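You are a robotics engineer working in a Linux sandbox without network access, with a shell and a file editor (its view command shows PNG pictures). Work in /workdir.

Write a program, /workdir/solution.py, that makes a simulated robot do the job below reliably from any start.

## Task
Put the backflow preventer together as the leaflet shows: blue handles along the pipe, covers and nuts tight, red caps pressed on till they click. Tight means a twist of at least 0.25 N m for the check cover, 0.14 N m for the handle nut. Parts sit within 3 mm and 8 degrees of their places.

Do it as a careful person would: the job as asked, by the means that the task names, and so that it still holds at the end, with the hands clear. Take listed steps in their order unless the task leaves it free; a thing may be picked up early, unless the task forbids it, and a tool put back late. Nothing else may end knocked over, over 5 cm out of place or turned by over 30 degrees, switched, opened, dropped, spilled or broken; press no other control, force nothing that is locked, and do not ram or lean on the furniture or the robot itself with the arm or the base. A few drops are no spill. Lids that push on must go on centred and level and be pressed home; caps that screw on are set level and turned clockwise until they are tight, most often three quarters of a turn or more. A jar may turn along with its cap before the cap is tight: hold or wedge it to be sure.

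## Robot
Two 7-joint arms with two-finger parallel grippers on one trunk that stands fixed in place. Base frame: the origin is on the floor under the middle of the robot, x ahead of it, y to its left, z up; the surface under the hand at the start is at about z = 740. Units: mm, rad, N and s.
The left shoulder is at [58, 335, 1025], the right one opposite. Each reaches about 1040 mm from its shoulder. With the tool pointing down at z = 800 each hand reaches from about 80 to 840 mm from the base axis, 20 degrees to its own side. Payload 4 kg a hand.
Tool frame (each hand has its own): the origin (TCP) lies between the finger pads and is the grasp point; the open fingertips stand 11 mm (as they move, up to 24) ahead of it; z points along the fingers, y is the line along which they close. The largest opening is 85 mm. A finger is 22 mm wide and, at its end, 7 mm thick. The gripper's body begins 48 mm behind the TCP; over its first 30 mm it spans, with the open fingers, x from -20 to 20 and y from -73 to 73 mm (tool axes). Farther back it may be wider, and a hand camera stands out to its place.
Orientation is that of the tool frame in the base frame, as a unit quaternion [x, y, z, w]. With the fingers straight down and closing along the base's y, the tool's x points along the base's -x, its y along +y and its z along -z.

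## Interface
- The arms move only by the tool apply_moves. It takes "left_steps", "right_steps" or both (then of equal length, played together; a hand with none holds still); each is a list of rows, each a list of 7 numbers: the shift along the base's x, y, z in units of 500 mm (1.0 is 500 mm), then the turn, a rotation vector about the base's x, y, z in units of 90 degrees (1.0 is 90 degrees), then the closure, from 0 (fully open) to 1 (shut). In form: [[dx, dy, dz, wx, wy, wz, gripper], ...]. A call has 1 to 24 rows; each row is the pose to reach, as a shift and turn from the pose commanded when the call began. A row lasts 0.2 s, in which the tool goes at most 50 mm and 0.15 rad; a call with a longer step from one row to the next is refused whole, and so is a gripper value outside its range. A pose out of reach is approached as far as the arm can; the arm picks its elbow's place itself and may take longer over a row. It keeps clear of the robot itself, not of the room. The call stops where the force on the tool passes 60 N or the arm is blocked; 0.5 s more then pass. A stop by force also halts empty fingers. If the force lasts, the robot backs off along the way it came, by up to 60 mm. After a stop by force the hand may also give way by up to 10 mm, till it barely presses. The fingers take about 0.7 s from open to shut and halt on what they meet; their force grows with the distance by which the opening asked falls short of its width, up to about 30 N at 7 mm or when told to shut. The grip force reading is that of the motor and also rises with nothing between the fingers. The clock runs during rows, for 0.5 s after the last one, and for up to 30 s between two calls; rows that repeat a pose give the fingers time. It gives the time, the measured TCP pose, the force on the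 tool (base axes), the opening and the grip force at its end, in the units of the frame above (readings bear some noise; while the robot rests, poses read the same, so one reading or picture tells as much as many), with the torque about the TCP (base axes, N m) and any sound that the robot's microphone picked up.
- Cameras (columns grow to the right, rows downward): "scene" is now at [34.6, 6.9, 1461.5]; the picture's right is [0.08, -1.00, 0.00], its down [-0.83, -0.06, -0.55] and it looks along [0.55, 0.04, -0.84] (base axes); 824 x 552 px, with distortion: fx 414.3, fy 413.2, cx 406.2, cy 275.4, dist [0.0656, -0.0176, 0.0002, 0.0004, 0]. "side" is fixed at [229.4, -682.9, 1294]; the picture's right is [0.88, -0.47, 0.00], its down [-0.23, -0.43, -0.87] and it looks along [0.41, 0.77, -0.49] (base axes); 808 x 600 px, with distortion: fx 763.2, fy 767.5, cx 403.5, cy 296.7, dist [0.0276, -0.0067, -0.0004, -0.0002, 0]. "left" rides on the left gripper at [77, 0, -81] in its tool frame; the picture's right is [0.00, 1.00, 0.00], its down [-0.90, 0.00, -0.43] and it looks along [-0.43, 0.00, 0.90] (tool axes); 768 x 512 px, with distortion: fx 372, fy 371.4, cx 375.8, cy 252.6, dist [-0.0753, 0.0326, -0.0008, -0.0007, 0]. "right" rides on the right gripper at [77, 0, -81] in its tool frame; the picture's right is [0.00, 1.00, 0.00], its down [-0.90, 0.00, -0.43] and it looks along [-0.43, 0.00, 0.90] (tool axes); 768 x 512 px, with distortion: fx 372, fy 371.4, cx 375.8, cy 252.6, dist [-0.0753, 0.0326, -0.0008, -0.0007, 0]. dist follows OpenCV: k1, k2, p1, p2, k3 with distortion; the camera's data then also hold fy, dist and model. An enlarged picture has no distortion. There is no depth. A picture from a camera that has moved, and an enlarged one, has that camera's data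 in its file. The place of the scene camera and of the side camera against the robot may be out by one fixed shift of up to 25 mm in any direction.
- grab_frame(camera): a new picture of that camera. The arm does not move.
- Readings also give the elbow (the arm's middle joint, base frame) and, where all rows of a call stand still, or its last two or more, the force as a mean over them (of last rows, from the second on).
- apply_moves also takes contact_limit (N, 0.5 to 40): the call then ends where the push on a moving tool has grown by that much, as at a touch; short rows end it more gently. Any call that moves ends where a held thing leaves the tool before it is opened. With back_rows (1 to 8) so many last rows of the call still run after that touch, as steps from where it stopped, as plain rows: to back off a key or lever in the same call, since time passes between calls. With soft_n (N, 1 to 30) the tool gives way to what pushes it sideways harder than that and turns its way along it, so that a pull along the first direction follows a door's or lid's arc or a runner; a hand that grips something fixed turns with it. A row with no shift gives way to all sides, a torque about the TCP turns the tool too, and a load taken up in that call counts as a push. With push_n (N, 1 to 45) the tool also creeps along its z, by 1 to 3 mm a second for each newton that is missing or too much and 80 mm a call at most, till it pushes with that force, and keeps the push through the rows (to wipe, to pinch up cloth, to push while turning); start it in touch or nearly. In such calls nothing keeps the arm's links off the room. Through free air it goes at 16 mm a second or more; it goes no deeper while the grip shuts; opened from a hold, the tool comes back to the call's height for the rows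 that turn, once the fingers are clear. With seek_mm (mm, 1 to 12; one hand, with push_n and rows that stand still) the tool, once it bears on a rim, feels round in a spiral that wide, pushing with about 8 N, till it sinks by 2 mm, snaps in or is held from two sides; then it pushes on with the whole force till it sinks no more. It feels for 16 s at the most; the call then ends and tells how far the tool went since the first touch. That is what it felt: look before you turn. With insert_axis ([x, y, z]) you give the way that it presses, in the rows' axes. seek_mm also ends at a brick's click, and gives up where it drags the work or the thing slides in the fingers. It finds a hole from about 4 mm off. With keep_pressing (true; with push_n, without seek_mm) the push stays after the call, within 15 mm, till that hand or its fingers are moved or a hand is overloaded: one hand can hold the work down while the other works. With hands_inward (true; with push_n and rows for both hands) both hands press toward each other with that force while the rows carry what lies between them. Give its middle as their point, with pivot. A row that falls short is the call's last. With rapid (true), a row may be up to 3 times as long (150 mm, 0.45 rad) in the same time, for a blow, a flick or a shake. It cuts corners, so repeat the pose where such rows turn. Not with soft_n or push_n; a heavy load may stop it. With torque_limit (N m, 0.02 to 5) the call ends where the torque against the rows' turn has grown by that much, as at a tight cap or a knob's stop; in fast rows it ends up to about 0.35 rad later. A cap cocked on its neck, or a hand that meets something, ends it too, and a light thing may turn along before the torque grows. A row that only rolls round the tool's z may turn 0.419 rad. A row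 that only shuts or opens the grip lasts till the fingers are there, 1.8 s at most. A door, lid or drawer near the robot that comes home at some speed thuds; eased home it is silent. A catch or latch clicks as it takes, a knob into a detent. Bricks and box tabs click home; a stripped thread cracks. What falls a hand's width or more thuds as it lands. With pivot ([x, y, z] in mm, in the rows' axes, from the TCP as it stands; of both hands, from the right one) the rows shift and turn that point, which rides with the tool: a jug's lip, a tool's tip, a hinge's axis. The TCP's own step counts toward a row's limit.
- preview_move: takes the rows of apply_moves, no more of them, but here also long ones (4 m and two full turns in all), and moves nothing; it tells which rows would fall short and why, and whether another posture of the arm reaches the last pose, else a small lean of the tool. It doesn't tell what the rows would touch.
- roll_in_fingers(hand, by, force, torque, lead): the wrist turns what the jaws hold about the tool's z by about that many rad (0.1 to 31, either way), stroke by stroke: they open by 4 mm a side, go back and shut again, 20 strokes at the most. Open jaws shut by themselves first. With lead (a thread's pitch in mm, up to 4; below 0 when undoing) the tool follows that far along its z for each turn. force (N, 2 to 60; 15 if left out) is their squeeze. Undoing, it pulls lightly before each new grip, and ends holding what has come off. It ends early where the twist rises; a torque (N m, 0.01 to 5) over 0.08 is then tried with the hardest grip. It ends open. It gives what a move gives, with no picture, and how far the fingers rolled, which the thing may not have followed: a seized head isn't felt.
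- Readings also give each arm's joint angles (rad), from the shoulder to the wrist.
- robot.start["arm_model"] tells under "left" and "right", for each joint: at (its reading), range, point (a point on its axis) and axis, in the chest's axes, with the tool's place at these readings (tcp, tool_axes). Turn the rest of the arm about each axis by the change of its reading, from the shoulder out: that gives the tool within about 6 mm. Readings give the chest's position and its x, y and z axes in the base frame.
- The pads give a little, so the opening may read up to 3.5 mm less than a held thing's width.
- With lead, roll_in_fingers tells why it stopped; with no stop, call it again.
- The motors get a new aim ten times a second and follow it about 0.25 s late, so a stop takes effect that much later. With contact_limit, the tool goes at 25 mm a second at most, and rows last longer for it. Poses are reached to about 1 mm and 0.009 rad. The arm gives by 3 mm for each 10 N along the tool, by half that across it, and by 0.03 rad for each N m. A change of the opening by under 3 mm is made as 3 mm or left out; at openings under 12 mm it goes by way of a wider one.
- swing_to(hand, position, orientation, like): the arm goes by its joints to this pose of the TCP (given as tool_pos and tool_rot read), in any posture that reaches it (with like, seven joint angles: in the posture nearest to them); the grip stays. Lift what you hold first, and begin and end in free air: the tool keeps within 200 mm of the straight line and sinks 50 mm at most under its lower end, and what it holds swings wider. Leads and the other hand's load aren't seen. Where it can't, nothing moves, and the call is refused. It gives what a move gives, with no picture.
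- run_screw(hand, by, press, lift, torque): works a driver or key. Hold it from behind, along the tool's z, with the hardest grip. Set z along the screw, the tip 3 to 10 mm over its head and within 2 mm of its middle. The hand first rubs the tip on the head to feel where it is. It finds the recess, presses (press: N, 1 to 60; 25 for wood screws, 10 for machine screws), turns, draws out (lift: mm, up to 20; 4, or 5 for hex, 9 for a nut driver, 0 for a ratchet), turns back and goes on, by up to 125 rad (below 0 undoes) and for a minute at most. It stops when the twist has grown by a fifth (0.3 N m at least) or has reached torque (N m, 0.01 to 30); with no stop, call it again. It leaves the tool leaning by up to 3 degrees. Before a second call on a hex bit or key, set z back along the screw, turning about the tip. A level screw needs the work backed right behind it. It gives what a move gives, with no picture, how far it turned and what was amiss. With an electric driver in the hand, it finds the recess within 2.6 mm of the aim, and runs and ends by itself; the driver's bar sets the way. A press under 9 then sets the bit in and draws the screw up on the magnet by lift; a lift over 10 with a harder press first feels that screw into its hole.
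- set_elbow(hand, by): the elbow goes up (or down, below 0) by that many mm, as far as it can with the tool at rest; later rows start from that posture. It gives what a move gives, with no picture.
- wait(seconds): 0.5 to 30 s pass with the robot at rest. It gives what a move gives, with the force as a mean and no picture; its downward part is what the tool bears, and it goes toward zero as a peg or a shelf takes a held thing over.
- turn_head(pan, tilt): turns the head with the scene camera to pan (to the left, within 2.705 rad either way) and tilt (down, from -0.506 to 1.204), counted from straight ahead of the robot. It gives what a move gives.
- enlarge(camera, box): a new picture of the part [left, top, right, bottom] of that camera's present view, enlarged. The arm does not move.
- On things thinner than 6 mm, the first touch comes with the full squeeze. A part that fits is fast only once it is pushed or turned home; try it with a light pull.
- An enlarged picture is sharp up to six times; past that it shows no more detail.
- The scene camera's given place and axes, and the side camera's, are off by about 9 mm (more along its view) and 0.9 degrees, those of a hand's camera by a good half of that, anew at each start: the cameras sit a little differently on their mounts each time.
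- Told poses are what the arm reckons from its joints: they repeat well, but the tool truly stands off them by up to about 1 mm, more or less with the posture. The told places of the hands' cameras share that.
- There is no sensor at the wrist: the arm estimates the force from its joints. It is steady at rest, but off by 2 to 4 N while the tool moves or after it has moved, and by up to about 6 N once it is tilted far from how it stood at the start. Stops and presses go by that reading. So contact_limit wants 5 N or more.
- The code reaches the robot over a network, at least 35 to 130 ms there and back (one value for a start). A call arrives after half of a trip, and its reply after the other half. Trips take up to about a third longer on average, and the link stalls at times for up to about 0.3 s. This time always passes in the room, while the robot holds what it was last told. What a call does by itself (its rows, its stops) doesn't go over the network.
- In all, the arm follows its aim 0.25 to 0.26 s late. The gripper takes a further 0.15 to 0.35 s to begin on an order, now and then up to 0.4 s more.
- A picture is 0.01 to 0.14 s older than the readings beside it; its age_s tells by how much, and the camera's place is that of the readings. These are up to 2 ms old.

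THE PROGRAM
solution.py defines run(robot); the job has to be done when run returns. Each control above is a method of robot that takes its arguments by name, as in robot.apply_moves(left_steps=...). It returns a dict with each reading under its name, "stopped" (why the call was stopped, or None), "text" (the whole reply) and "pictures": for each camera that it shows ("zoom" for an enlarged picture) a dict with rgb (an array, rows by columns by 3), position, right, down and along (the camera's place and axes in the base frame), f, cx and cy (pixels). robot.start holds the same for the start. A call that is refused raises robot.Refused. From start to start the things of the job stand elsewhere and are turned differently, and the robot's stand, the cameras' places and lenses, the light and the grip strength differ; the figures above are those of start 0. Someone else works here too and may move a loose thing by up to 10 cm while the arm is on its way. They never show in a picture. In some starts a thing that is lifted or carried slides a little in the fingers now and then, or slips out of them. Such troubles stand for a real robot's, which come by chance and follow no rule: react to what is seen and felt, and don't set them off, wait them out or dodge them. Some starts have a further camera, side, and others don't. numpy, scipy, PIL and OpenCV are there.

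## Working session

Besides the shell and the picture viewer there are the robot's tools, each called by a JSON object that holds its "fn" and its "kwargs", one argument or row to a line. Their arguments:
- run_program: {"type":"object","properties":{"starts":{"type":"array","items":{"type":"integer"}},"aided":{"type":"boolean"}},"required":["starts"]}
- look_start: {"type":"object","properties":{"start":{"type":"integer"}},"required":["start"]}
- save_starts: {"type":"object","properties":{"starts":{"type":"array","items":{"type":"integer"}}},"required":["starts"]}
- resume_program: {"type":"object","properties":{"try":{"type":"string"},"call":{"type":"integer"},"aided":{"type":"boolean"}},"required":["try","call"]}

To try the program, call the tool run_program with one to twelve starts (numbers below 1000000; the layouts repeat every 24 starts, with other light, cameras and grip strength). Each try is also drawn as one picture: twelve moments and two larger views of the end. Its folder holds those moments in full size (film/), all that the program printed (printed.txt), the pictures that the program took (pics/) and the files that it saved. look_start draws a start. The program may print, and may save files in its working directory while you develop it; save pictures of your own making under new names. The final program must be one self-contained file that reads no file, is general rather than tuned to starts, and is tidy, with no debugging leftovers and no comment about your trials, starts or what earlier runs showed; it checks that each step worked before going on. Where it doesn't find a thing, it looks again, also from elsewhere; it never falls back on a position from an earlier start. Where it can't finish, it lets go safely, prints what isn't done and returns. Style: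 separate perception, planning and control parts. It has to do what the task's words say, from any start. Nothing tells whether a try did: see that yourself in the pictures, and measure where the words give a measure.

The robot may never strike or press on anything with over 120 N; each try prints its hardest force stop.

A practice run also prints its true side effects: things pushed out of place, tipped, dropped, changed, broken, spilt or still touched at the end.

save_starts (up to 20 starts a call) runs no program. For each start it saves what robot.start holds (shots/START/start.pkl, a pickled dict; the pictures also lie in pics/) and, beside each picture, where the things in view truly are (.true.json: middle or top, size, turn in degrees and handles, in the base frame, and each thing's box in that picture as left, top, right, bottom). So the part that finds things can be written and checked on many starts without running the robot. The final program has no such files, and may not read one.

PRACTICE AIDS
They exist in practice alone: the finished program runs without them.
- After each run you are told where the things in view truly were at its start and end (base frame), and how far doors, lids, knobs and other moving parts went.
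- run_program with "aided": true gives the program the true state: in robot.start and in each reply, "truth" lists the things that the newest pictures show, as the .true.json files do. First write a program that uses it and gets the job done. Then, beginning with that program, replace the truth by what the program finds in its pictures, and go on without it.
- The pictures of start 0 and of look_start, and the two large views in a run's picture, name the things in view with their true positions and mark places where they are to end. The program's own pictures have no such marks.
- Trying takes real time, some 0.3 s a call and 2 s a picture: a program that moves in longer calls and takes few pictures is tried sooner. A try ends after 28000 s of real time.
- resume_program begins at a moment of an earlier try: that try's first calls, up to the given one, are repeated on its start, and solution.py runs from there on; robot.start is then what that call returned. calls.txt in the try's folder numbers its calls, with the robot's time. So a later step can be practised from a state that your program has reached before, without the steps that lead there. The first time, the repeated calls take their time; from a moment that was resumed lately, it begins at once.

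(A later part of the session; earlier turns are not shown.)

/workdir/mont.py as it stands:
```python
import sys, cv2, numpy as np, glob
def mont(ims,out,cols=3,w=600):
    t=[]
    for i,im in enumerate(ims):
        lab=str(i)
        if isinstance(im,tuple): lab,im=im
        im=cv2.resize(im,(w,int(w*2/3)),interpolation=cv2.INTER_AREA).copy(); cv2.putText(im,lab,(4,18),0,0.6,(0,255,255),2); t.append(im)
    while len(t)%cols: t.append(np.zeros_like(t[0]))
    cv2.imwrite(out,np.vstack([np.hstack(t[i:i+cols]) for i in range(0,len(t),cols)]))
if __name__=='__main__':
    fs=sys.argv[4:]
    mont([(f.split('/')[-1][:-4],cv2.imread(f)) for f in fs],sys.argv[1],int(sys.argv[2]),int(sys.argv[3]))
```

```bash
cd /workdir && cat src/42_plan.py
```

```text
# ======================================================================================
# Planning: routes, viewpoints, grips, and where to set a part down
# ======================================================================================

def box_points(low, high, step):
    """Points on the faces of a box."""
    points = np.array(list(itertools.product(*(np.linspace(a, b, int(np.ceil((b - a) / step)) + 1)
                                               for a, b in zip(low, high)))))
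    return points[((points == low) | (points == high)).any(1)]


@lru_cache(None)
def finger_points(opening):
    gap, tip = opening / 2, fingertip(opening)
    finger = np.vstack([box_points((-11, gap, tip - 14), (11, gap + 7.5, tip), 4),
                        box_points((-11, gap, tip - 44), (11, gap + 15, tip - 14), 8),
                        box_points((-18, gap, -48), (18, min(gap + 38, 73), tip - 44), 12)])
    return np.vstack([finger, finger * (1, -1, 1)])


HAND_POINTS = np.vstack([box_points(low, high, 16) for low, high in (
    ((-20, -73, -78), (20, 73, -48)), ((-40, -45, -160), (45, 45, -78)), ((45, -22, -120), (105, 22, -68)),
    ((-45, -47, -190), (78, 47, -158)), ((-45, -45, -340), (45, 45, -190)))])


class Terrain:
    """A map of heights, which tells how far points stay above it."""

    def __init__(self, heights, solids=()):
        self.heights = heights.copy()
        for shape, where in solids:
            stamp(self.heights, shape, where)
        self.widened = lru_cache(None)(lambda by: cv2.dilate(self.heights, disc(by)))

    def gap(self, where, points, aside=0):
        points = apply(where, points)
        return float((points[:, 2] - self.widened(aside)[cells(points)]).min())


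class Scene:
    """What is known of the table: the ground, the body, the parts on it, and the loose ones."""

    def __init__(self):
        self.ground, self.body = None, None
        self.fitted = {}            # (kind, place): the part's pose in the body's frame
        self.loose, self.dismissed, self.pegs = [], [], []

    def assembly(self, without=None):
        return [(BODY, self.body)] + [(key[0].shape, self.body @ where)
                                      for key, where in self.fitted.items() if key != without]

    def terrain(self, without=None):
        if self.ground is None:
            return Terrain(np.full(MAP_SHAPE, TALL - 30, np.float32))
        return Terrain(self.ground.heights,
                       self.assembly() + self.pegs + [part.solid for part in self.loose if part is not without])

    def free_places(self, kind):
        return [place for place in kind.places if (kind, place) not in self.fitted]

    def parts(self, kind):
        return [part for part in self.loose if part.kind is kind]


def route(reach, terrain, points, start, goal, twist):
    """Poses from start to goal, like a string pulled taut over what these points of the tool would touch."""
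    way = [start, *map(reach.pulled_in, reach.way(start, goal, twist, 17, 0.06)[:-1]), goal]
    for _ in range(2):
        heights = np.array([min(p[2, 3] + max(25 - terrain.gap(p, points, 12), 0), TALL + 70) for p in way])
        for _ in range(len(way) ** 2):
            heights[1:-1] = np.maximum(heights[1:-1], (heights[:-2] + heights[2:]) / 2)
        way = [reach.pulled_in(shifted(p, (z - p[2, 3]) * UP)) if z > p[2, 3] + 1 else p for p, z in zip(way, heights)]
    way = way[:-1:2] + way[-1:]
    return way[way[0] is start:] + ([] if way[-1] is goal else [way[-1], goal])


def viewpoint(target, azimuth, elevation, distance):
    """The tool's pose from which the camera sees the target a little above the middle of its picture."""
    rot = turn(azimuth * UP) @ turn((np.pi / 2 - CAMERA_PITCH - elevation) * Y) @ DOWN
    return pose(target - rot @ apply(CAMERA_MOUNT, distance * unit(np.array([0, -0.1, 1]))), rot)


def viewpoints(reach, terrain, target, count, twist, used=()):
    """So many poses to look at the target from, unlike each other and unlike the views used so far."""
    options = []
    for azimuth, elevation, distance in itertools.product(range(0, 360, 20), (40, 52, 64.5, 77), (190, 250, 320)):
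        tool = viewpoint(target, np.radians(azimuth), np.radians(elevation), distance)
        strain = reach.strain(tool)
        if strain < np.inf and terrain.gap(tool, np.vstack([HAND_POINTS, finger_points(60)]), 12) > 20:
            sight = apply(tool, CAMERA_MOUNT[:3, 3]) - target
            hidden = terrain.gap(pose(target), np.outer(np.linspace(0.2, 1, 25), sight)) < 0
            options.append((strain / 6 + distance / 80 + ((elevation - 60) / 25) ** 2 + 3 * hidden
                            + 0.15 * abs(reach.twist(tool) - twist), unit(sight), tool))
    sights, chosen = [unit(view.eye - target) for view in used], []
    for _ in range(count if options else 0):
        _, sight, tool = min(options, key=lambda option: option[0] + sum(
            4 * np.exp(-(angle_between(option[1], other) / 0.5) ** 2) for other in sights))
        sights.append(sight)
        chosen.append(tool)
    chosen.sort(key=reach.twist)
    return chosen[::-1] if chosen and 2 * twist > reach.twist(chosen[0]) + reach.twist(chosen[-1]) else chosen


def survey_poses(side, round_number):
    """Poses high over one side of the table. Each round looks from other places."""
    shift = np.array([(0, 0), (-25, 70), (20, -60)][round_number % 3])
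    rows = (230, 500) if side == "left" else (-30, -310)
    stops = [(420, 5), (560, 20), (720, 28)]
    return [pose((*(shift + (x, y)).clip((410, -400), (720, 520)), 1010), tool_rot(np.pi, -np.radians(lean) * Y))
            for y, order in zip(rows, (1, -1)) for x, lean in stops[::order]]


def parking_pose(side):
    return pose((400, 470 if side == "left" else -450, 1000), tool_rot(np.pi))


# ---- Bringing the body within reach

def reach_margin(reaches, body):
    """How well the body's places can be reached from above: each by some hand, and each pair by one hand each."""
    spare = {place: [reach.spare(pose(apply(body, (*place, 150)), DOWN)) for reach in reaches]
             for place in COCKS + CHAMBERS + STEMS}
    shared = min(max(min(spare[a][0], spare[b][1]), min(spare[a][1], spare[b][0])) for a, b in (CHAMBERS, STEMS))
    return 3 * min(min(map(max, spare.values())), 25) + min(shared, 25)


def plan_slide(reaches, scene):
    """The shift of the body over bare table that best brings it within reach."""
    footprint = np.zeros(MAP_SHAPE, np.float32)
    stamp(footprint, block((-174, -74, 0), (174, 74, 1)), scene.body)
    free = cv2.morphologyEx(np.uint8(scene.ground.bare | (footprint > 0)), cv2.MORPH_CLOSE, disc(2))
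    room = cv2.distanceTransform(free, cv2.DIST_L2, 5) * CELL
    rim = apply(scene.body, box_points((-160, -60, 0), (160, 60, 1), 8))
    best = (reach_margin(reaches, scene.body) + 35, np.zeros(3))
    for shift in itertools.product(range(-280, 41, 10), range(-200, 201, 10), [0.0]):
        shift = np.array(shift)
        gaps = room[cells(rim + np.linspace(0, 1, 20)[:, None, None] * shift)].min(1)
        if gaps.min() >= min(gaps[0], 10) - 1:
            score = reach_margin(reaches, shifted(scene.body, shift)) + min(gaps[-1], 30) / 2 - 0.15 * length(shift)
            best = max(best, (score, shift), key=lambda pair: pair[0])
    return best[1]


def slide_grip(reach, body, shift):
    """The cost and the tool's pose for dragging the body with a finger in each chamber."""
    middle, options = apply(body, (0, 0, 83)), []
    for lean, side in itertools.product((0, 0.1, 0.2), (1, -1)):
        tool = pose(middle, tool_rot(heading(body[:3, 0]) + side * np.pi / 2,
                                     lean * level(reach.azimuth(middle) - np.pi / 2)))
        options.append((reach.strain(tool, tool @ pose(-42 * UP), shifted(tool, shift)) + 80 * lean, tool))
    return min(options, key=lambda option: option[0])


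# ---- Taking a part to its place

def assign(reaches, scene, kind):
    """Which loose part of this kind to take next, with which arm, and to which place."""
    def effort(part, place, reach):
        at_part = reach.spare(pose(part.middle + 70 * UP, DOWN))
        at_place = reach.spare(pose(apply(scene.body, (*place, kind.entry + 56)), DOWN))
        return (max(20 - at_part, 0) * (0.3 if at_part > -130 else 3) + 0.3 * max(25 - at_place, 0)
                + 60 * (at_place < 0) + 0.01 * length(part.middle - reach.shoulder))

    def best_arm(part, place):
        return min((effort(part, place, reach), arm) for arm, reach in enumerate(reaches))

    parts = scene.parts(kind)
    pairs = min((list(zip(parts, places)) for places in itertools.permutations(scene.free_places(kind))),
                key=lambda pairs: sum(best_arm(*pair)[0] for pair in pairs))
    part, place = min(pairs, key=lambda pair: best_arm(*pair))
    return part, best_arm(part, place)[1], place


@dataclass(eq=False)
class Grip:
    """A way to take a part. Grips of one family differ only by a turn about the part's axis."""
    part: Part
    hold: Hold
    tool: np.ndarray                # in the part's frame
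    opening: float
    family: tuple
    cost: float

    @property
    def pose(self):
        return self.part.pose @ self.tool

    @property
    def approach(self):
        """The pose from which the fingers come straight down on the part."""
        nearest = apply(inverse(self.tool), self.part.kind.shape.vertices)[:, 2].min()
        ahead = 18 if self.hold is WALL_PINCH else fingertip(self.opening) - nearest + 8
        return self.pose @ pose(-ahead * UP)


def aspects(part):
    """The part's equivalent poses that are worth planning with; a round one gets a level y axis."""
    both = [part, part.flipped()] if part.kind.two_way else [part]
    for aspect in both:
        if len(both) == 1 or aspect.tilt < np.radians(110):
            spin = 0 if part.kind.spin or aspect.tilt < 0.01 else heading(aspect.pose[2, :3])
            yield Part(part.kind, aspect.pose @ pose(rot=turn(spin * UP)), part.match)


def on_peg(part):
    return part.kind in (GASKET, NUT) and part.foot > BOARD + 4


def pad_grips(part):
    """Grips with the part between the pads."""
    for hold in part.kind.holds:
        tip = fingertip(hold.width)
        pad = np.array(list(itertools.product((-11, 11), [0], (tip, tip - 38))))
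        for line, pitch in itertools.product(hold.lines, range(-180, 180, 10)):
            rot = tool_rot(np.radians(line - 90)) @ turn(np.radians(pitch) * Y)
            if (part.pose[:3, :3] @ rot)[2, 2] < -np.cos(np.radians(47)):
                for (rank, height), depth in itertools.product(enumerate(hold.heights), (7, 5, 3.5, 2)):
                    tool = pose(height * UP + (depth - tip) * rot[:, 2], rot)
                    if apply(tool, pad)[:, 2].min() > hold.floor:
                        yield Grip(part, hold, tool, hold.width + 10, (id(hold), pitch, height, depth),
                                   3 * rank + 0.8 * (7 - depth) + 0.02 * abs(pitch))


def wall_grips(part):
    """Grips that pinch a ring's wall from within and without, with the hand leaning outward."""
    roll = np.radians(36)
    for out in map(level, np.radians(np.arange(0, 360, 15))):
        rot = tool_rot(heading(out) + np.pi / 2, roll * np.cross(UP, out))
        across = out * np.cos(roll) - UP * np.sin(roll)
        tip = 13.7 * out + 0.9 * UP + WALL_PINCH.width / 2 * across
        for side in (0, np.pi):
            yield Grip(part, WALL_PINCH, pose(tip - fingertip(WALL_PINCH.width) * rot[:, 2], rot @ turn(side * UP)),
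                       15, (side,), 0.0)


def rated_grips(reach, terrain, part, tried):
    """The grips that the arm can take, the best first. Those like one that has failed count for less."""
    grips = []
    for aspect in aspects(part):
        for grip in wall_grips(aspect) if part.kind is GASKET and on_peg(part) else pad_grips(aspect):
            tool, fingers = grip.pose, finger_points(grip.opening)
            gap = min(terrain.gap(tool, fingers), terrain.gap(tool, finger_points(grip.hold.width)))
            if gap > -6 and terrain.gap(tool, HAND_POINTS, 6) > 4:
                grip.cost += (reach.strain(tool, grip.approach, shifted(tool, 25 * UP))
                              + 20 * angle_between(tool[:3, 2], -UP) ** 2 + 15 * max(1.15 - gap, 0)
                              + sum(3 * (terrain.gap(tool, fingers, aside) < min(gap, 0) - 2) for aside in (4, 10))
                              + sum(20 * (abs(old[:3, 1] @ tool[:3, 1]) > 0.9 and old[:3, 2] @ tool[:3, 2] > 0.95)
                                    for old in tried if length(old[:3, 3] - tool[:3, 3]) < 40))
                grips.append(grip)
    return sorted((grip for grip in grips if grip.cost < np.inf), key=lambda grip: grip.cost)


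@dataclass
class Setting:
    """Where a held part is to be brought, and how far above that it has to be let go."""
    cost: float = np.inf
    target: np.ndarray = None
    drop: float = 0.0
    place: tuple = None             # the place on the body, or None for a spot on the table


def best_setting(reach, terrain, hold, held, targets, slack, rises):
    """The best of these poses to bring a part to, that is held at this pose in the tool's frame."""
    best, grip = Setting(), inverse(held)
    fingers = np.vstack([finger_points(hold.width), finger_points(hold.width + 8)])
    if hold is WALL_PINCH:
        fingers = fingers[np.hypot(*apply(grip, fingers)[:, :2].T) > 21]
    for target in targets:
        tool = target @ grip
        drop = max(0.8 - terrain.gap(tool, fingers), 4 - terrain.gap(tool, HAND_POINTS, 6), 0)
        if drop <= slack + 0.3:
            cost = (reach.strain(tool, *(shifted(tool, by * UP) for by in rises)) + 1.2 * drop
                    + 20 * angle_between(tool[:3, 2], -UP) ** 2)
            if cost < best.cost:
                best = Setting(cost, target, drop)
    return best


def fitting(reach, terrain, body, kind, place, hold, held):
    """How to fit a held part to its place."""
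    if angle_between(held[:3, 2], -UP) > hold.pitch:
        return Setting()
    spins = (0, 180) if kind is HANDLE else range(0, 360, 15)
    targets = [body @ pose((*place, kind.rest), turn(np.radians(spin) * UP)) for spin in spins]
    setting = best_setting(reach, terrain, hold, held, targets, kind.slack, [kind.entry + 6 - kind.rest])
    setting.place = place
    return setting


def free_spots(reaches, scene, terrain, near):
    """Spots of bare table with room round them, which both arms reach if may be, each with its cost."""
    free = cv2.morphologyEx(np.uint8(scene.ground.bare), cv2.MORPH_CLOSE, disc(2)) & (terrain.heights <= TABLE)
    room, spots = cv2.distanceTransform(free, cv2.DIST_L2, 5) * CELL, []
    for row, column in np.argwhere(room[::20, ::20] > 35) * 20:
        point = cell_points(row, column, TABLE)
        spare = [reach.spare(pose(point + 90 * UP, DOWN)) for reach in reaches]
        spots.append((0.2 * max(30 - min(spare), 0) + max(30 - max(spare), 0) + 0.2 * max(80 - room[row, column], 0)
                      + 0.01 * length(point - near), point))
    return sorted(spots, key=lambda spot: spot[0])


def laying_down(reach, terrain, spots, kind, hold, held, tilt):
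    """How to set a held part on the table with this tilt, so that it can be taken anew."""
    best, line = Setting(), unit(held[1, :3] * (1, 1, 0))
    for rot in [turn(side * tilt * line) for side in ((1, -1) if tilt else (1,))]:
        if (rot @ held[:3, :3].T)[2, 2] > -np.cos(np.radians(76)):
            continue
        lift = -(kind.shape.vertices @ rot[2]).min()
        for cost, point in spots[:12]:
            if cost < best.cost:
                targets = [pose(point + lift * UP, turn(np.radians(yaw) * UP) @ rot) for yaw in range(0, 360, 30)]
                setting = best_setting(reach, terrain, hold, held, targets, 4, [25])
                setting.cost += cost
                best = min(best, setting, key=lambda option: option.cost)
    return best


def plan_transfer(reaches, arm, scene, part, place, tried):
    """The best grip on a part and what to do with it: fit it if may be, else stand it or lay it on the table."""
    reach, terrain = reaches[arm], scene.terrain(without=part)
    grips, spots = rated_grips(reach, terrain, part, tried), free_spots(reaches, scene, terrain, part.middle)
    ways = [(0, lambda grip: fitting(reach, terrain, scene.body, part.kind, place, grip.hold, inverse(grip.tool)))]
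    for extra, tilt in ((50, 0), (120, np.pi / 2))[:1 + (part.tilt > 2 and not part.kind.two_way)]:
        ways.append((extra, lambda grip, tilt=tilt: laying_down(reach, terrain, spots, part.kind, grip.hold,
                                                                inverse(grip.tool), tilt)))
    best = (np.inf, None, None)
    for extra, way in ways:
        settings = {}
        for grip in itertools.takewhile(lambda grip: grip.cost + extra < best[0], grips):
            if grip.family not in settings:
                settings[grip.family] = way(grip)
            if grip.cost + extra + settings[grip.family].cost < best[0]:
                best = (grip.cost + extra + settings[grip.family].cost, grip, way)
    return best[1], best[2] and best[2](best[1])
```

```bash
cd /workdir && cat src/62_look.py src/66_job.py
```

```text
# ======================================================================================
# Control: getting about and looking
# ======================================================================================

class Lookout:
    """Moves the hands over the table, one at a time, and keeps the scene up to date from their cameras."""

    def __init__(self, robot):
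        self.link, self.scene, self.surveys = Link(robot), Scene(), 0
        self.hands = [Hand(self.link, side) for side in ("left", "right")]
        self.reaches = [hand.reach for hand in self.hands]

    def go(self, hand, goal):
        hand.move(*route(hand.reach, self.scene.terrain(), hand.points, hand.aim, goal, hand.twist))

    def park(self, hand):
        rest = parking_pose(hand.side)
        if length(hand.aim[:3, 3] - rest[:3, 3]) > 20:
            try:
                self.go(hand, rest)
            except Setback:
                self.unwind(hand)

    def unwind(self, hand):
        """Brings an arm that has run into its limits back to its parking pose and its first posture."""
        rest = parking_pose(hand.side)
        hand.play(hand.line(shifted(hand.aim, max(960 - hand.aim[2, 3], 0) * UP)))
        hand.use("swing_to", position=rest[:3, 3].tolist(), like=[*hand.posture[:6], 0.0],
                 orientation=Rotation.from_matrix(rest[:3, :3]).as_quat().tolist())

    def travel(self, hand, goal):
        self.park(self.hands[hand is self.hands[0]])
        self.go(hand, goal)

    def survey(self):
        """Looks over the whole table, finds the body and maps the ground. Gives the views."""
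        TAG[0] = "survey"  #DEV
        scene, views, first = self.scene, [], self.scene.ground is None
        for hand in self.hands:
            if not hand.load:
                hand.asked = 0.0
            for stop in survey_poses(hand.side, self.surveys):
                self.travel(hand, stop)
                views.append(hand.picture())
        self.surveys += 1
        shape = sum((kind.shape.at(where[:3, 3], where[:3, :3]) for (kind, _), where in scene.fitted.items()), BODY)
        fit = find_body(Survey(views), shape, MOUNT_DOUBT if any(hand.mount is CAMERA_MOUNT for hand in self.hands) else None)
        say("survey body", fit.pose[:3, 3], np.degrees(heading(fit.pose[:3, 0])), fit.match)  #DEV
        if fit.match < 0.4:
            raise Missing("the body was not found")
        scene.body = fit.pose
        scene.ground = map_ground(Survey(views, scene.assembly()), scene.body)
        return views

    def take_stock(self):
        """Finds the parts that are still to be fitted."""
        scene = self.scene
        survey = Survey(self.survey(), scene.assembly())
        wanted = {kind: len(scene.free_places(kind)) for kind in LEAFLET}
        scene.loose = find_parts(survey, scene.ground, wanted, scene.dismissed)
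        say("stock", *["%s%s t%.0f r%.2f;" % (p.kind.name, p.middle.round(), np.degrees(p.tilt), p.rating) for p in scene.loose])  #DEV
        note(ground=(scene.ground.heights.astype(np.int16), scene.ground.bare), body=scene.body, loose=[(p.kind.name, p.pose) for p in scene.loose])  #DEV

    def look_round(self, hand, target, count, span, used=(), wide=False):
        """Close-ups of a point from so many sides, each after a wide view if that is asked for."""
        views = []
        for stop in viewpoints(hand.reach, self.scene.terrain(), target, count, hand.twist, used):
            self.travel(hand, stop)
            if wide:
                views.append(hand.picture())
            views.append(hand.close_up(target, span))
        if not views:
            raise Setback("there is no place to look from")
        return views

    def calibrate(self, hand, count):
        """Learns how the hand's camera sits on its mount, by looking at the body from all round."""
        TAG[0] = "calibrate"  #DEV
        scene = self.scene
        views = self.look_round(hand, apply(scene.body, (0, 0, 60)), count, 130, wide=True)
        fit, mount = fit_mount(views, scene.body, scene.assembly()[1:])
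        say("calibrate", hand.side, fit.pose[:3, 3], np.degrees(rotvec_of(fit.pose[:3, :3])), "match %.2f" % fit.match, (inverse(CAMERA_MOUNT) @ mount)[:3, 3], np.degrees(rotvec_of((inverse(CAMERA_MOUNT) @ mount)[:3, :3])))  #DEV
        if fit.match < 0.35:
            raise Missing("the body is not where it was")
        scene.body, hand.mount = fit.pose, mount

    def inspect(self, hand, kind, near, hiders):
        """The part that close-ups show near a point, and those close-ups."""
        views = []
        for count in (2, 1):
            views += self.look_round(hand, near, count, 2 * kind.radius + 50, views)
            part = refit(recognise(kind, views, near, 13, hiders), views, hiders)
            say("inspect", kind.name, part.middle, "moved", part.middle - near, "foot %.1f tilt %.1f match %.2f out %.2f" % (part.foot, np.degrees(part.tilt), part.match, standing_out(part, views)))  #DEV
            note(what="inspect", kind=kind.name, pose=part.pose, views=len(views))  #DEV
            if part.match > 0.5 and part.tilt < 0.02:
                break
        return part, views

    def check_load(self, hand):
        """Measures how the part sits in the hand, and gives the picture."""
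        if not hand.pinching:
            raise Missing(f"the {hand.load.kind.name} is not in the hand")
        view = hand.close_up(apply(hand.pose, hand.load.middle), 90)
        if hand.hold.squeeze < 10:
            steady, slid = (fit_load(hand.taken, hand.hold, view, play) for play in (1, 4))
            say("load", hand.load.kind.name, *["shift %s turn %s match %.2f" % (f.pose[:3, 3] - hand.taken.pose[:3, 3], np.degrees(rotvec_of(f.pose[:3, :3] @ hand.taken.pose[:3, :3].T)).round(1), f.match) for f in (steady, slid)[:1 + (slid.match > steady.match + 0.03)]])  #DEV
            if slid.match > steady.match + 0.06 or length(steady.middle - hand.taken.middle) > 2.5:
                hand.taken = slid if slid.match > 0.3 else hand.taken
                steady = fit_load(hand.taken, hand.hold, view)
            note(what="load", kind=hand.load.kind.name, pose=hand.pose @ steady.pose)  #DEV
            if steady.match > 0.25:
                hand.load = steady
        return view

    def check_body(self, hand, views=()):
        """Measures where the body stands, from a new wide view and any others from the same place."""
        scene = self.scene
        hiders = scene.assembly()[1:] + ([(hand.load.kind.shape, hand.pose @ hand.load.pose)] if hand.load else [])
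        fit = fit_shape(BODY, scene.body, [hand.picture(), *views], [2, 2, 1, 0.002, 0.002, 0.01],
                        [2, 1, 0.6, 0.4] if views else [5, 3, 1.5, 0.8], hiders, stance=0)
        say("body", fit.pose[:3, 3] - scene.body[:3, 3], np.degrees(rotvec_of(fit.pose[:3, :3] @ scene.body[:3, :3].T)), "z %.2f match %.2f" % (fit.pose[2, 3], fit.match))  #DEV
        note(what="body", kind="body", pose=fit.pose)  #DEV
        if fit.match > 0.3:
            scene.body = pose(fit.pose[:3, 3], turn(heading(fit.pose[:3, 0]) * UP))
        return fit.match > 0.3

    def check_place(self, hand, kind, place):
        """The part as it is seen at its place: from where the hand is, and if in doubt from elsewhere too."""
        scene = self.scene
        hiders, where = scene.assembly(without=(kind, place)), scene.body @ pose((*place, kind.home))
        middle = apply(where, kind.middle)
        if length(hand.pose[:3, 3] - middle) < 110:
            part = fit_at_place(kind, where, [hand.close_up(middle, 2 * kind.radius + 40)], hiders)
            report(part, scene.body, place)  #DEV
            if sits_home(part, scene.body, place) and part.match > 0.45 and kind is not GASKET:
                return part
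        found, views = self.inspect(hand, kind, middle + 3 * UP, hiders)
        part = fit_at_place(kind, where, views, hiders)
        report(part, scene.body, place), report(found, scene.body, place)  #DEV
        return found if found.match > part.match + 0.05 else part


# ======================================================================================
# Control: the job
# ======================================================================================

class Job(Fitter):
    """Goes through the leaflet's steps in order, and checks each part before it takes the next."""

    def __init__(self, robot):
        super().__init__(robot)
        self.stale = True           # whether the scene has to be surveyed anew
        self.doubt = None           # the hand, kind and place of a part that may or may not have got there

    def get_ready(self):
        """Finds the body, draws it within reach, calibrates the cameras on it, and finds the parts."""
        scene = self.scene
        if any(hand.mount is CAMERA_MOUNT for hand in self.hands):
            self.survey()
        else:
            self.take_stock()
        chambers_open = len(scene.free_places(POPPET)) == len(CHAMBERS)
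        shift = plan_slide(self.reaches, scene) if chambers_open else np.zeros(3)
        say("slide", shift)  #DEV
        if shift.any():
            hand = min(self.hands, key=lambda hand: slide_grip(hand.reach, scene.body, shift)[0])
            self.calibrate(hand, 3)
            self.slide_body(hand, shift)
        if shift.any() or not scene.loose:
            for hand in sorted(self.hands, key=lambda hand: hand.aim[2, 3]):
                self.calibrate(hand, 5)
            self.take_stock()
        self.stale = False

    def secure(self, hand, kind, place, fast=False):
        """Looks at a place, and presses or turns the part there till it is home. Tells whether one is seen."""
        scene, fast = self.scene, fast or not (kind is CAP or kind.tight)
        scene.fitted[kind, place] = pose((*place, kind.home))
        try:
            for attempt in range(6):
                part = self.check_place(hand, kind, place)
                home = fast and sits_home(part, scene.body, place)
                if home or attempt == 5 or not convincing(part) or not is_started(part, scene.body, place):
                    break
                if kind is GASKET:
                    self.work_gasket(hand, place, part)
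                elif kind is CAP:
                    fast = self.click_cap(hand, place)
                elif fast:
                    fast = self.unscrew(hand, part, place)
                else:
                    self.regrip(hand, part, place)
                    fast = self.screw_down(hand, part, place)
        finally:
            del scene.fitted[kind, place]
        if home:
            scene.fitted[kind, place] = inverse(scene.body) @ part.pose if kind.tight else pose((*place, kind.home))
        elif convincing(part):
            print(f"A {kind.name} does not sit right and has to be taken again.")
            scene.loose.insert(0, part)
        self.doubt = None
        return convincing(part)

    def advance(self, kind):
        """Takes one part of this kind to its place, or to a spot from which that can be done."""
        scene = self.scene
        if not scene.parts(kind):
            raise Missing(f"no {kind.name} was found")
        seen, arm, place = assign(self.reaches, scene, kind)
        hand = self.hands[arm]
        TAG[0] = kind.name; say("=====", kind.name, hand.side, place, seen.middle.round(), self.link.readings["time"], "real %.0f" % (time.time() - T0))  #DEV
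        hand.asked = 40.0
        part, views = self.inspect(hand, kind, seen.middle, scene.assembly())
        scene.loose.remove(seen)
        if not convincing(part):
            scene.dismissed.append(seen)
            raise Missing(f"the {kind.name} is not where it was seen")
        scene.loose.append(part)
        grip, setting = plan_transfer(self.reaches, arm, scene, part, place, self.tried)
        if grip is None:
            raise Setback(f"there is no way to take the {kind.name}")
        say("plan", grip.family[1:], "w", grip.hold.width, "cost %.1f lean %.0f" % (grip.cost, np.degrees(angle_between(grip.pose[:3, 2], -UP))), "->", setting.place or setting.target[:3, 3], "cost %.1f drop %.1f lean %.0f" % (setting.cost, setting.drop, np.degrees(angle_between((setting.target @ grip.tool)[:3, 2], -UP))))  #DEV
        self.pick(hand, part, grip, views)
        if not setting.place:
            return self.lay_down(hand, setting)
        self.doubt = hand, kind, place
        self.link.sounds.clear()
        self.insert(hand, setting)
        if kind.tight:
            hand.push(6)
            tight = self.screw_down(hand, Part(kind, scene.body @ pose((*place, kind.rest))), place)
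        else:
            self.release(hand)
            hand.grip(60)
        if not self.secure(hand, kind, place, kind.tight and tight):
            self.doubt = hand, kind, place
            raise Missing(f"the {kind.name} is not seen at its place")

    def recover(self):
        """Leaves both hands empty and clear of everything."""
        for hand in self.hands:
            try:
                if hand.load and hand.pinching:
                    self.lay_down(hand)
                elif hand.aim[2, 3] < TALL - 60:
                    self.stale |= bool(hand.load)
                    hand.load = None
                    hand.grip(hand.opening + 8)
                    hand.move(hand.reach.pulled_in(hand.aim @ pose(-30 * UP)), step=8)
            except Setback as setback:
                print(f"While clearing the {hand.side} hand: {setback}")
                self.stale = True
                if not hand.load:
                    self.unwind(hand)
            if not hand.pinching:
                hand.load = None

    def do_step(self, kind):
        """Fits all parts of one kind. Tells whether that was done."""
        for _ in range(len(kind.places) + 14):
            if not self.scene.free_places(kind):
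                break
            try:
                if any(hand.load for hand in self.hands):
                    self.recover()
                if self.stale:
                    self.get_ready()
                if self.doubt:
                    self.secure(*self.doubt)
                else:
                    self.advance(kind)
            except Setback as setback:
                print(f"Setback at the {kind.name}s: {setback}")
                say("SETBACK", kind.name, type(setback).__name__, setback)  #DEV
                self.stale |= isinstance(setback, Missing)
                self.recover()
        return not self.scene.free_places(kind)

    def run(self):
        for kind in LEAFLET:
            if kind.name in SKIP: continue  #DEV
            if not self.do_step(kind):
                if GO_ON: self.doubt = None; continue  #DEV
                break
        self.recover()
        for hand in self.hands:
            self.park(hand)
        left = [f"{len(self.scene.free_places(kind))} {kind.name}(s)" for kind in LEAFLET if self.scene.free_places(kind)]
        print("Not fitted: " + ", ".join(left) if left else "The backflow preventer is put together.")


def run(robot):
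    Job(robot).run()
```

```bash
cd /workdir && cat src/64_handle.py; cat dv.py rs.py; cat brief.sh
```

```text
# ======================================================================================
# Control: handling the body and the parts
# ======================================================================================

class Fitter(Lookout):
    """Takes parts and fits them, by sight and by feel."""

    def __init__(self, robot):
        super().__init__(robot)
        self.tried = []             # the tool's poses in grips that have failed

    def slide_body(self, hand, shift):
        """Drags the body over the table, with a finger in each of its chambers."""
        TAG[0] = "slide"  #DEV
        tool = slide_grip(hand.reach, self.scene.body, shift)[1]
        hand.asked = 72.0
        self.travel(hand, tool @ pose(-42 * UP))
        if not self.check_body(hand):
            raise Missing("the body is not where it was")
        tool = slide_grip(hand.reach, self.scene.body, shift)[1]
        if hand.feel(tool[:3, 3] - hand.pose[:3, 3], 8, 4) > 8:
            raise Setback("the fingers did not enter the chambers")
        hand.grip(0)
        held, way = inverse(hand.pose) @ self.scene.body, unit(shift)
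        if hand.opening > 45:
            hand.play(hand.line(shifted(hand.aim, 5 * UP), shifted(hand.aim, 5 * UP + shift + 14 * way), step=2.5))
            hand.play([shifted(hand.aim, -16 * way - 5 * UP)] * 3)
            body = hand.pose @ held
            self.scene.body = pose((*body[:2, 3], TABLE), turn(heading(body[:3, 0]) * UP))
        hand.grip(72)
        hand.move(hand.aim @ pose(-45 * UP))

    def pick(self, hand, part, grip, views):
        """Takes the part, after a last look at it from just above."""
        hand.asked = grip.opening
        self.travel(hand, grip.approach)
        view = hand.close_up(part.middle, 2 * part.kind.radius + 40)
        here = refit(grip.part, [view], shift=0.7)
        grip.part = refit(grip.part, [*views, view])
        say("last look match %.2f all %.2f" % (here.match, grip.part.match), grip.part.middle - part.middle)  #DEV
        note(what="last", kind=part.kind.name, pose=grip.part.pose)  #DEV
        if here.match < 0.5 * part.match:
            raise Setback(f"the {part.kind.name} has moved")
        self.tried.append(grip.pose)
        if grip.hold is WALL_PINCH:
            hand.adjust(shifted(grip.approach, 3 * UP))
            hand.feel(grip.pose[:3, 3] + 3 * UP - hand.pose[:3, 3], step=4)
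            hand.feel(-6 * UP, 5, 0.7)
        else:
            hand.adjust(grip.approach)
            if hand.feel(grip.pose[:3, 3] - hand.pose[:3, 3], step=3) > 2.5:
                raise Setback(f"the fingers met something beside the {part.kind.name}")
        hand.grip(grip.hold.width - grip.hold.squeeze)
        if not hand.pinching or hand.opening > grip.hold.width + 3:
            raise Setback(f"the fingers did not close on the {part.kind.name} as planned")
        off = (inverse(hand.pose) @ grip.pose)[:3, 3] * (1, grip.hold is WALL_PINCH, 1)
        if hand.feel(25 * UP, 15, 3) > 5 and hand.pinching:
            raise Setback(f"the {part.kind.name} is stuck")
        hand.load = hand.taken = Part(part.kind, pose(off) @ inverse(grip.tool))
        hand.hold = grip.hold
        self.scene.loose.remove(part)
        if on_peg(part):
            self.scene.pegs.append((rod(part.kind.radius - 2, -10, 4), pose(part.middle)))
        self.check_load(hand)

    def lower(self, hand, by):
        """Lowers the load by so much, or till it touches. Gives the distance left."""
        left = hand.feel(-by * UP)
        if not hand.pinching:
            raise Missing(f"the {hand.load.kind.name} has slipped from the hand")
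        return left

    def release(self, hand):
        """Opens the fingers and draws back. Gives the part as it was let go."""
        part = Part(hand.load.kind, hand.pose @ hand.load.pose)
        hand.grip(hand.hold.width + 8)
        hand.load = None
        hand.move(hand.aim @ pose(-30 * UP), step=8)
        return part

    def lay_down(self, hand, setting=None):
        """Sets the load on the table; with no plan, on the best spot that there is for it."""
        scene, load = self.scene, hand.load
        TAG[0] = "lay " + load.kind.name  #DEV
        if setting is None:
            terrain = scene.terrain()
            spots = free_spots(self.reaches, scene, terrain, hand.pose[:3, 3])
            settings = (laying_down(hand.reach, terrain, spots, load.kind, hand.hold, load.pose, tilt)
                        for tilt in (0, np.pi / 2))
            setting = next((setting for setting in settings if setting.target is not None), None)
        if setting is None:
            raise Setback(f"there is no spot for the {load.kind.name}")
        self.travel(hand, shifted(setting.target, (setting.drop + 15) * UP) @ inverse(load.pose))
        self.lower(hand, 15.5)
        scene.loose.append(self.release(hand))

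    def line_up(self, hand, target, height):
        """Brings the load right over its place at this height; target is its pose there in the body's frame."""
        for _ in range(3):
            if not self.check_body(hand, [self.check_load(hand)]):
                raise Missing("the body is not where it was")
            part, tool = shifted(self.scene.body @ target, (height - target[2, 3]) * UP), hand.pose
            askew = angle_between(hand.load.pose[:3, 2], -UP)
            if askew > hand.hold.pitch + 0.03:
                raise Setback(f"the {hand.load.kind.name} has turned in the fingers")
            goal = part @ inverse(hand.load.pose)
            if hand.load.kind.tight:
                goal = pose(part[:3, 3] - hand.aim[:3, :3] @ hand.load.pose[:3, 3], hand.aim[:3, :3])
            say("correct", goal[:3, 3] - tool[:3, 3], np.degrees(rotvec_of(goal[:3, :3] @ tool[:3, :3].T)))  #DEV
            hand.adjust(goal)
            if length((goal - tool)[:3, 3]) < 2:
                return

    def insert(self, hand, setting):
        """Carries the load to its place and lowers it as far as it goes by a light push."""
        scene, kind = self.scene, hand.load.kind
        target, hover = inverse(scene.body) @ setting.target, kind.entry + 6

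        def over(height):
            return shifted(scene.body @ target, (height - kind.rest) * UP) @ inverse(hand.load.pose)

        def short():
            return (hand.pose @ hand.load.pose)[2, 3] - scene.body[2, 3] - kind.rest - setting.drop

        self.travel(hand, hand.reach.pulled_in(over(max(hover, 118))))
        if not self.check_body(hand):
            raise Missing("the body is not where it was")
        for attempt in range(4):
            hand.move(over(hover), step=15)
            self.line_up(hand, target, hover)
            self.lower(hand, short() + (1.5 if setting.drop == 0 else 0))
            say("lowered short %.2f" % short(), (inverse(scene.body) @ hand.pose @ hand.load.pose)[:2, 3] - setting.place)  #DEV
            if short() > kind.snag and hand.load.tilt > 2.7 and kind not in (SPRING, GASKET):
                if attempt < 2:
                    self.wiggle(hand)
                else:
                    hand.push(9, seek_mm=2.5)
                say("eased short %.2f" % short())  #DEV
            if short() < kind.snag:
                return
        raise Setback(f"the {kind.name} does not go in")

    def wiggle(self, hand):
        """Turns the load to and fro under a light push, so that it slips past an edge or finds its square."""
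        pivot = hand.pose[:3, :3] @ hand.load.pose[:3, 3]
        turns = [0.04, 0.08, 0.12, 0.08, 0.04, 0, -0.04, -0.08, -0.12, -0.08, -0.04, 0, 0, 0]
        hand.play([pose(hand.aim[:3, 3], turn(by * UP) @ hand.aim[:3, :3]) for by in turns],
                  push_n=6, insert_axis=[0, 0, -1], pivot=pivot.tolist())

    def stand_over(self, hand, place, height, opening, lines):
        """Brings the empty hand upright over a place, its fingertips at this height, closing along one of the lines."""
        scene, terrain = self.scene, self.scene.terrain()
        tools = [scene.body @ pose((*place, height + fingertip(opening)), tool_rot(line - np.pi / 2)) for line in lines]
        tool = min(tools, key=lambda tool: min(hand.reach.strain(tool), 1e3) + 3 * abs(hand.reach.twist(tool) - hand.twist))
        local = inverse(scene.body) @ tool
        hand.asked = opening
        self.travel(hand, tool)
        self.check_body(hand)
        hand.adjust(scene.body @ local)

    def click_cap(self, hand, place):
        """Presses a cap with the closed fingertips, ever harder till it clicks. Tells whether it is on."""
        self.stand_over(hand, place, CAP.rest + 28, 0, np.radians(np.arange(0, 360, 15)))
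        touched = hand.feel(-19 * UP, 5) > 0
        for force in (20, 32, 45) if touched else ():
            hand.push(force)
            say("cap top %.2f" % (hand.pose[2, 3] - fingertip(0) - self.scene.body[2, 3]), self.link.sounds)  #DEV
            if any("snap" in sound or "click" in sound for sound in self.link.sounds):
                break
        self.withdraw(hand)
        return touched

    def withdraw(self, hand):
        """Lifts the empty hand, and opens it for a look at the work."""
        hand.move(shifted(hand.aim, 35 * UP), step=10)
        hand.grip(60)

    def straddle(self, hand, part, place, height):
        """Puts the open fingers on either side of a threaded part whose underside is at this height."""
        hold, body = part.kind.holds[0], self.scene.body
        tips = hold.floor + 1 + max(height - (4 if part.kind is NUT else 0), part.kind.home)
        upright = tool_rot(yaw_and_lean(hand.aim[:3, :3])[0])
        hand.adjust(pose(apply(body, (*place, tips + fingertip(hold.width))), upright))

    def regrip(self, hand, part, place):
        """Brings the open fingers round a threaded part, in line with its flats."""
        kind, local = part.kind, inverse(self.scene.body) @ part.pose
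        self.stand_over(hand, place, local[2, 3] + 2 * kind.middle[2] + 8, kind.holds[0].width + 12,
                        heading(local[:3, 0]) + np.radians(FLATS))
        self.straddle(hand, part, place, local[2, 3])

    def screw_down(self, hand, part, place):
        """Turns the part between the fingers clockwise, following it down. Tells whether it got tight."""
        kind, text = part.kind, ""
        height, hand.load = (inverse(self.scene.body) @ part.pose)[2, 3], None
        while height > kind.home - 6 and "torque asked" not in text and "on nothing" not in text:
            if text:
                self.straddle(hand, part, place, height)
            torque = kind.tight * (1.8 if height > kind.home - 2.5 else 1.4)
            text = hand.use("roll_in_fingers", by=7.5, force=25, torque=torque, lead=kind.lead)
            hand.asked = max(hand.opening, kind.holds[0].width + 8)
            rolled = sum(map(float, re.findall(r"fingers rolled: ([\d.]+)", text)))
            height -= max(rolled, 2) * kind.lead / (2 * np.pi)
            say("rolled %.1f height %.1f tips %.2f" % (rolled, height, hand.pose[2, 3] - fingertip(kind.holds[0].width) - self.scene.body[2, 3]))  #DEV
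        self.withdraw(hand)
        return "torque asked" in text

    def unscrew(self, hand, part, place):
        """Backs off a part that has jammed on its thread."""
        kind = part.kind
        depth = max(kind.rest - (inverse(self.scene.body) @ part.pose)[2, 3], 0)
        self.regrip(hand, part, place)
        hand.use("roll_in_fingers", by=-min(3 + 2 * np.pi * depth / kind.lead, 30), force=40, lead=-kind.lead)
        hand.grip(kind.holds[0].width + 10)
        self.withdraw(hand)

    def work_gasket(self, hand, place, ring):
        """Centres a ring that hangs on its seat between the fingers, and presses it down round the seat."""
        local = inverse(self.scene.body) @ ring.pose
        line = heading(local[:3, 3] - (*place, 0) + 20 * local[:3, 2] * -np.sign(local[2, 2]))
        for way in (line, line + np.pi / 2):
            self.stand_over(hand, place, 102, 60, [way, way + np.pi])
            hand.feel((84.5 - 102 + fingertip(45) - fingertip(60)) * UP, 5, 3)
            hand.grip(45)
            hand.grip(52)
            hand.move(self.scene.body @ pose((*place, 101 + fingertip(38.5)), self.scene.body[:3, :3].T @ hand.aim[:3, :3]), step=8)
            hand.grip(38.5)
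            say("pressed gasket left %.2f" % hand.feel((86.5 - 101) * UP, 9))  #DEV
            hand.close_up(apply(self.scene.body, (*place, 88)), 85)  #DEV
            self.withdraw(hand)
"""development helpers (new core)"""
import pickle, sys, glob, json, time, os
os.environ['OPENBLAS_NUM_THREADS']='1'
import numpy as np, cv2
from mont import mont
for f in sorted(glob.glob('/workdir/src/[1-9]*.py')): exec(compile(open(f).read(),f,'exec'))
np.set_printoptions(precision=2, suppress=True, linewidth=170)
def logview(l,mount=None):
    st,h=l['state'],l['cam']; pic=dict(l['pic'])
    if mount is None: mount=l.get('mount',CAMERA_MOUNT)
    if pic['rgb'].ndim<3: pic['rgb']=np.ascontiguousarray(cv2.imdecode(pic['rgb'],1)[...,::-1])
    return View(pic,pose(st[h+'_tool_pos'],Rotation.from_quat(st[h+'_tool_rot']).as_matrix()),mount,st[h+'_opening'])
def draw(view,items,scale=1,spacing=5,crop=False):
    im=cv2.resize(view.rgb[...,::-1],None,fx=scale,fy=scale,interpolation=cv2.INTER_CUBIC)
    for k,(shape,T) in enumerate(items):
        e,s=shape.outline(apply(inverse(T),view.pose[:3,3]),spacing/view.focal[0]/scale)
        P=apply(T,shape.on_edges(e,s)[0]); P=P[apply(inverse(view.pose),P)[:,2]>5]
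        for u in (view.project(P)+.5)*scale-.5:
            if abs(u).max()<5000: cv2.circle(im,tuple(int(round(v*16)) for v in u),10,[(0,255,0),(255,0,255),(0,255,255),(255,255,0)][k%4],-1,cv2.LINE_AA,4)
    if crop:
        c=view.project(apply(items[0][1],items[0][0].vertices))*scale; lo,hi=c.min(0),c.max(0); m=(lo+hi)/2; r=max((hi-lo)[1],(hi-lo)[0]/1.5)*.58*crop
        im=cv2.warpAffine(im,np.array([[1,0,-m[0]+1.5*r],[0,1,-m[1]+r]])*(150/r),(450,300),flags=cv2.INTER_CUBIC)
    return im
def load(f): return pickle.load(open(f'/workdir/runs/{f}/log.pkl','rb'))
_tint={}
def logview(l,mount=None,tint=None):
    st,h=l['state'],l['cam']; pic=dict(l['pic'])
    if mount is None: mount=l.get('mount',CAMERA_MOUNT)
    if pic['rgb'].ndim<3: pic['rgb']=np.ascontiguousarray(cv2.imdecode(pic['rgb'],1)[...,::-1])
    if tint is None: tint=l['tint'] if 'tint' in l else table_tint(pic['rgb'])
    return View(pic,pose(st[h+'_tool_pos'],Rotation.from_quat(st[h+'_tool_rot']).as_matrix()),mount,tint,st[h+'_opening'])
KINDS={k.name:k for k in LEAFLET}
def mapim(m,lo=0,hi=1): return cv2.cvtColor(np.uint8(255*rise(np.float32(m),lo,hi))[::-1,::-1],cv2.COLOR_GRAY2BGR)
"""restore a scene from a log"""
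from dv import *
start=pickle.load(open('shots/0/start.pkl','rb'))
reaches=[Reach(start['arm_model'][s],np.array(start['chest position'])) for s in ('left','right')]
def scene_at(L,n):
    f=[f for l in L if l['n']<=n for f in l.get('fits',[]) if 'ground' in f][-1]
    sc=Scene(); sc.body=f['body']; h,b=f['ground']; sc.ground=Ground(np.float32(h),None,b); sc.loose=[Part(KINDS[k],p) for k,p in f['loose']]
    return sc
def last_fit(L,n,what='inspect'):
    f=[f for l in L if l['n']<=n for f in l.get('fits',[]) if f.get('what')==what][-1]; return Part(KINDS[f['kind']],f['pose'])
def groundim(sc):
    t=sc.terrain().heights; im=cv2.applyColorMap(np.uint8(255*rise(t,730,900)),cv2.COLORMAP_JET); im[~sc.ground.bare&(t<=TABLE)]=(90,90,90); return np.ascontiguousarray(im[::-1,::-1])
#!/bin/bash
# one line a part
grep "=====\|lowered\|eased\|rolled [0-9]\|at place\|SETBACK\|pressed\|cap top\|^plan\|Traceback\|Error" runs/$1/say.txt | grep -v "^  \." | sed 's/=====/\n=/; s/lowered short/ls/; s/at place [a-z]*/@/; s/match//; s/ yaw [-0-9]*//; s/^plan (0, [^)]*) w [0-9.]* cost [0-9.]* lean 0 -> ([^)]*) cost [0-9.]* drop 0.0 lean 0//; s/rolled/r/; s/height/h/; s/  */ /g' | tr '\n' ' ' | sed 's/ = /\n/g' | cut -c1-${2:-400}; echo
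```

```bash
cd /workdir && ls runs | tail -12; for r in runs/023_* runs/024_*; do grep -h "^inspect" $r/say.txt; done | awk '{k=$2; m=$(NF-2); o=$NF; a[k]=a[k]" "m"/"o} END{for(k in a) print k":"a[k]}'; echo; for r in runs/023_* runs/024_*; do echo -n "$r: "; grep -h "^body" $r/say.txt | awk '{print $NF}' | sort -n | awk '{a[NR]=$1} END{print a[1],a[2],a[3],a[4],a[5],a[int(NR/10)],"med",a[int(NR/2)],a[NR]}'; done
```

```text
022_start33
022_start34
022_start35
023_start25
023_start26
023_start29
024_start28
024_start31
024_start33
024_start39
024_start42
024_start46
poppet: 0.75/0.83 0.82/0.77 0.28/0.61 0.61/0.83 0.84/0.85 0.81/0.76 0.80/0.81 0.84/0.79 0.23/0.57 0.59/0.83 0.84/0.61 0.84/0.74 0.85/0.79 0.76/0.80 0.81/0.79 0.83/0.72 0.79/0.79 0.85/0.53 0.82/0.83 0.76/0.84
cap: 0.67/0.74 0.66/0.76 0.73/0.78 0.69/0.77 0.74/0.77 0.05/0.00 0.06/0.00 0.74/0.81 0.74/0.80 0.68/0.74 0.71/0.76 0.71/0.78 0.70/0.75 0.68/0.79 0.71/0.84 0.72/0.87 0.79/0.84 0.70/0.88 0.71/0.84 0.74/0.86 0.82/0.84 0.73/0.88 0.71/0.84 0.73/0.87 0.79/0.84 0.72/0.88 0.71/0.84 0.73/0.87 0.79/0.84 0.71/0.88 0.73/0.84 0.75/0.86 0.79/0.84 0.72/0.88 0.71/0.84 0.73/0.87 0.79/0.84 0.72/0.88 0.71/0.84 0.73/0.87 0.82/0.84 0.74/0.88 0.72/0.84 0.74/0.87 0.69/0.73 0.76/0.81 0.74/0.85 0.76/0.79 0.74/0.80 0.73/0.81 0.75/0.81 0.69/0.81 0.76/0.81 0.68/0.73 0.68/0.77 0.14/0.00 0.16/0.00 0.68/0.75 0.69/0.78 0.75/0.74 0.73/0.76 0.05/0.00 0.05/0.00 0.76/0.75 0.75/0.79
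nut: 0.84/0.45 0.83/0.50 0.86/0.47 0.82/0.26 0.87/0.48 0.81/0.58 0.78/0.50 0.14/0.03 0.13/0.03 0.24/0.34 0.21/0.20 0.31/0.26 0.36/0.15 0.15/0.05 0.20/0.05 0.35/0.00 0.21/0.00 0.28/0.21 0.34/0.25 0.86/0.42 0.86/0.43 0.87/0.48 0.85/0.42 0.79/0.28 0.39/0.11 0.35/0.10 0.86/0.47 0.87/0.44 0.89/0.40 0.80/0.50 0.78/0.55 0.37/0.02 0.68/0.04 0.82/0.51 0.33/0.00 0.26/0.00 0.43/0.33 0.28/0.28 0.80/0.45 0.79/0.52 0.83/0.40 0.86/0.48 0.85/0.39 0.87/0.43
gasket: 0.65/0.75 0.72/0.47 0.63/0.75 0.63/0.46 0.62/0.72 0.68/0.50 0.66/0.74 0.67/0.51 0.63/0.72 0.63/0.49 0.62/0.66 0.65/0.52 0.67/0.70 0.70/0.49 0.63/0.73 0.71/0.50 0.61/0.73 0.63/0.46 0.66/0.67 0.71/0.49 0.67/0.73 0.65/0.71 0.62/0.72 0.68/0.70 0.66/0.75 0.66/0.67 0.61/0.70 0.66/0.68 0.65/0.74 0.63/0.69 0.62/0.73 0.68/0.62 0.64/0.67 0.67/0.69 0.65/0.74 0.67/0.67 0.62/0.70 0.67/0.69 0.65/0.74 0.67/0.67 0.62/0.70 0.66/0.68 0.65/0.74 0.66/0.67 0.62/0.70 0.67/0.68 0.66/0.74 0.66/0.67 0.62/0.70 0.66/0.68 0.65/0.74 0.67/0.75 0.74/0.46 0.68/0.72 0.81/0.48
seat: 0.81/0.58 0.73/0.60 0.15/0.10 0.15/0.10 0.68/0.61 0.85/0.53 0.83/0.66 0.84/0.61 0.83/0.72 0.78/0.72 0.77/0.56 0.82/0.62 0.73/0.56 0.74/0.72 0.84/0.64 0.84/0.58 0.77/0.61 0.75/0.57 0.76/0.59 0.77/0.68 0.75/0.64 0.77/0.63 0.72/0.58 0.72/0.60 0.72/0.56 0.73/0.56
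spring: 0.46/0.65 0.45/0.65 0.53/0.58 0.48/0.58 0.47/0.59 0.50/0.53 0.46/0.56 0.50/0.56 0.48/0.60 0.50/0.43 0.31/0.29 0.28/0.23 0.24/0.19 0.49/0.52 0.52/0.56 0.61/0.60 0.57/0.51 0.59/0.59 0.56/0.61 0.49/0.49 0.47/0.46 0.52/0.55 0.46/0.60 0.48/0.60 0.51/0.53 0.32/0.23 0.30/0.25 0.39/0.20 0.30/0.28 0.39/0.20 0.28/0.16 0.22/0.10 0.26/0.00 0.38/0.29 0.34/0.30
handle: 0.66/0.67 0.60/0.81 0.70/0.74 0.70/0.70 0.75/0.74 0.71/0.65 0.66/0.71 0.64/0.82 0.63/0.73 0.67/0.79 0.64/0.82 0.71/0.82 0.69/0.76 0.67/0.82 0.69/0.70 0.69/0.74 0.68/0.70 0.65/0.68 0.68/0.83 0.73/0.80 0.65/0.85 0.63/0.79
cover: 0.72/0.63 0.79/0.57 0.74/0.62 0.77/0.69 0.70/0.57 0.74/0.60 0.76/0.52 0.78/0.60 0.77/0.59 0.69/0.59 0.76/0.59 0.74/0.58 0.79/0.70 0.77/0.78 0.79/0.66 0.76/0.52

runs/023_start25: 0.49 0.49 0.56 0.56 0.57 0.56 med 0.65 0.78
runs/023_start26: 0.54 0.55 0.56 0.56 0.59 0.56 med 0.66 0.75
runs/023_start29: 0.60 0.61 0.62 0.62 0.62 0.62 med 0.67 0.72
runs/024_start28: 0.59 0.61 0.62 0.63 0.64 0.61 med 0.67 0.71
runs/024_start31: 0.62 0.65 0.65 0.65 0.66 0.62 med 0.67 0.73
runs/024_start33: 0.55 0.57 0.58 0.61 0.63 0.61 med 0.69 0.78
runs/024_start39: 0.26 0.32 0.54 0.58 0.59 0.58 med 0.66 0.74
runs/024_start42: 0.56 0.58 0.58 0.59 0.60 0.58 med 0.65 0.75
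runs/024_start46: 0.58 0.60 0.60 0.61 0.62 0.61 med 0.72 0.80
```

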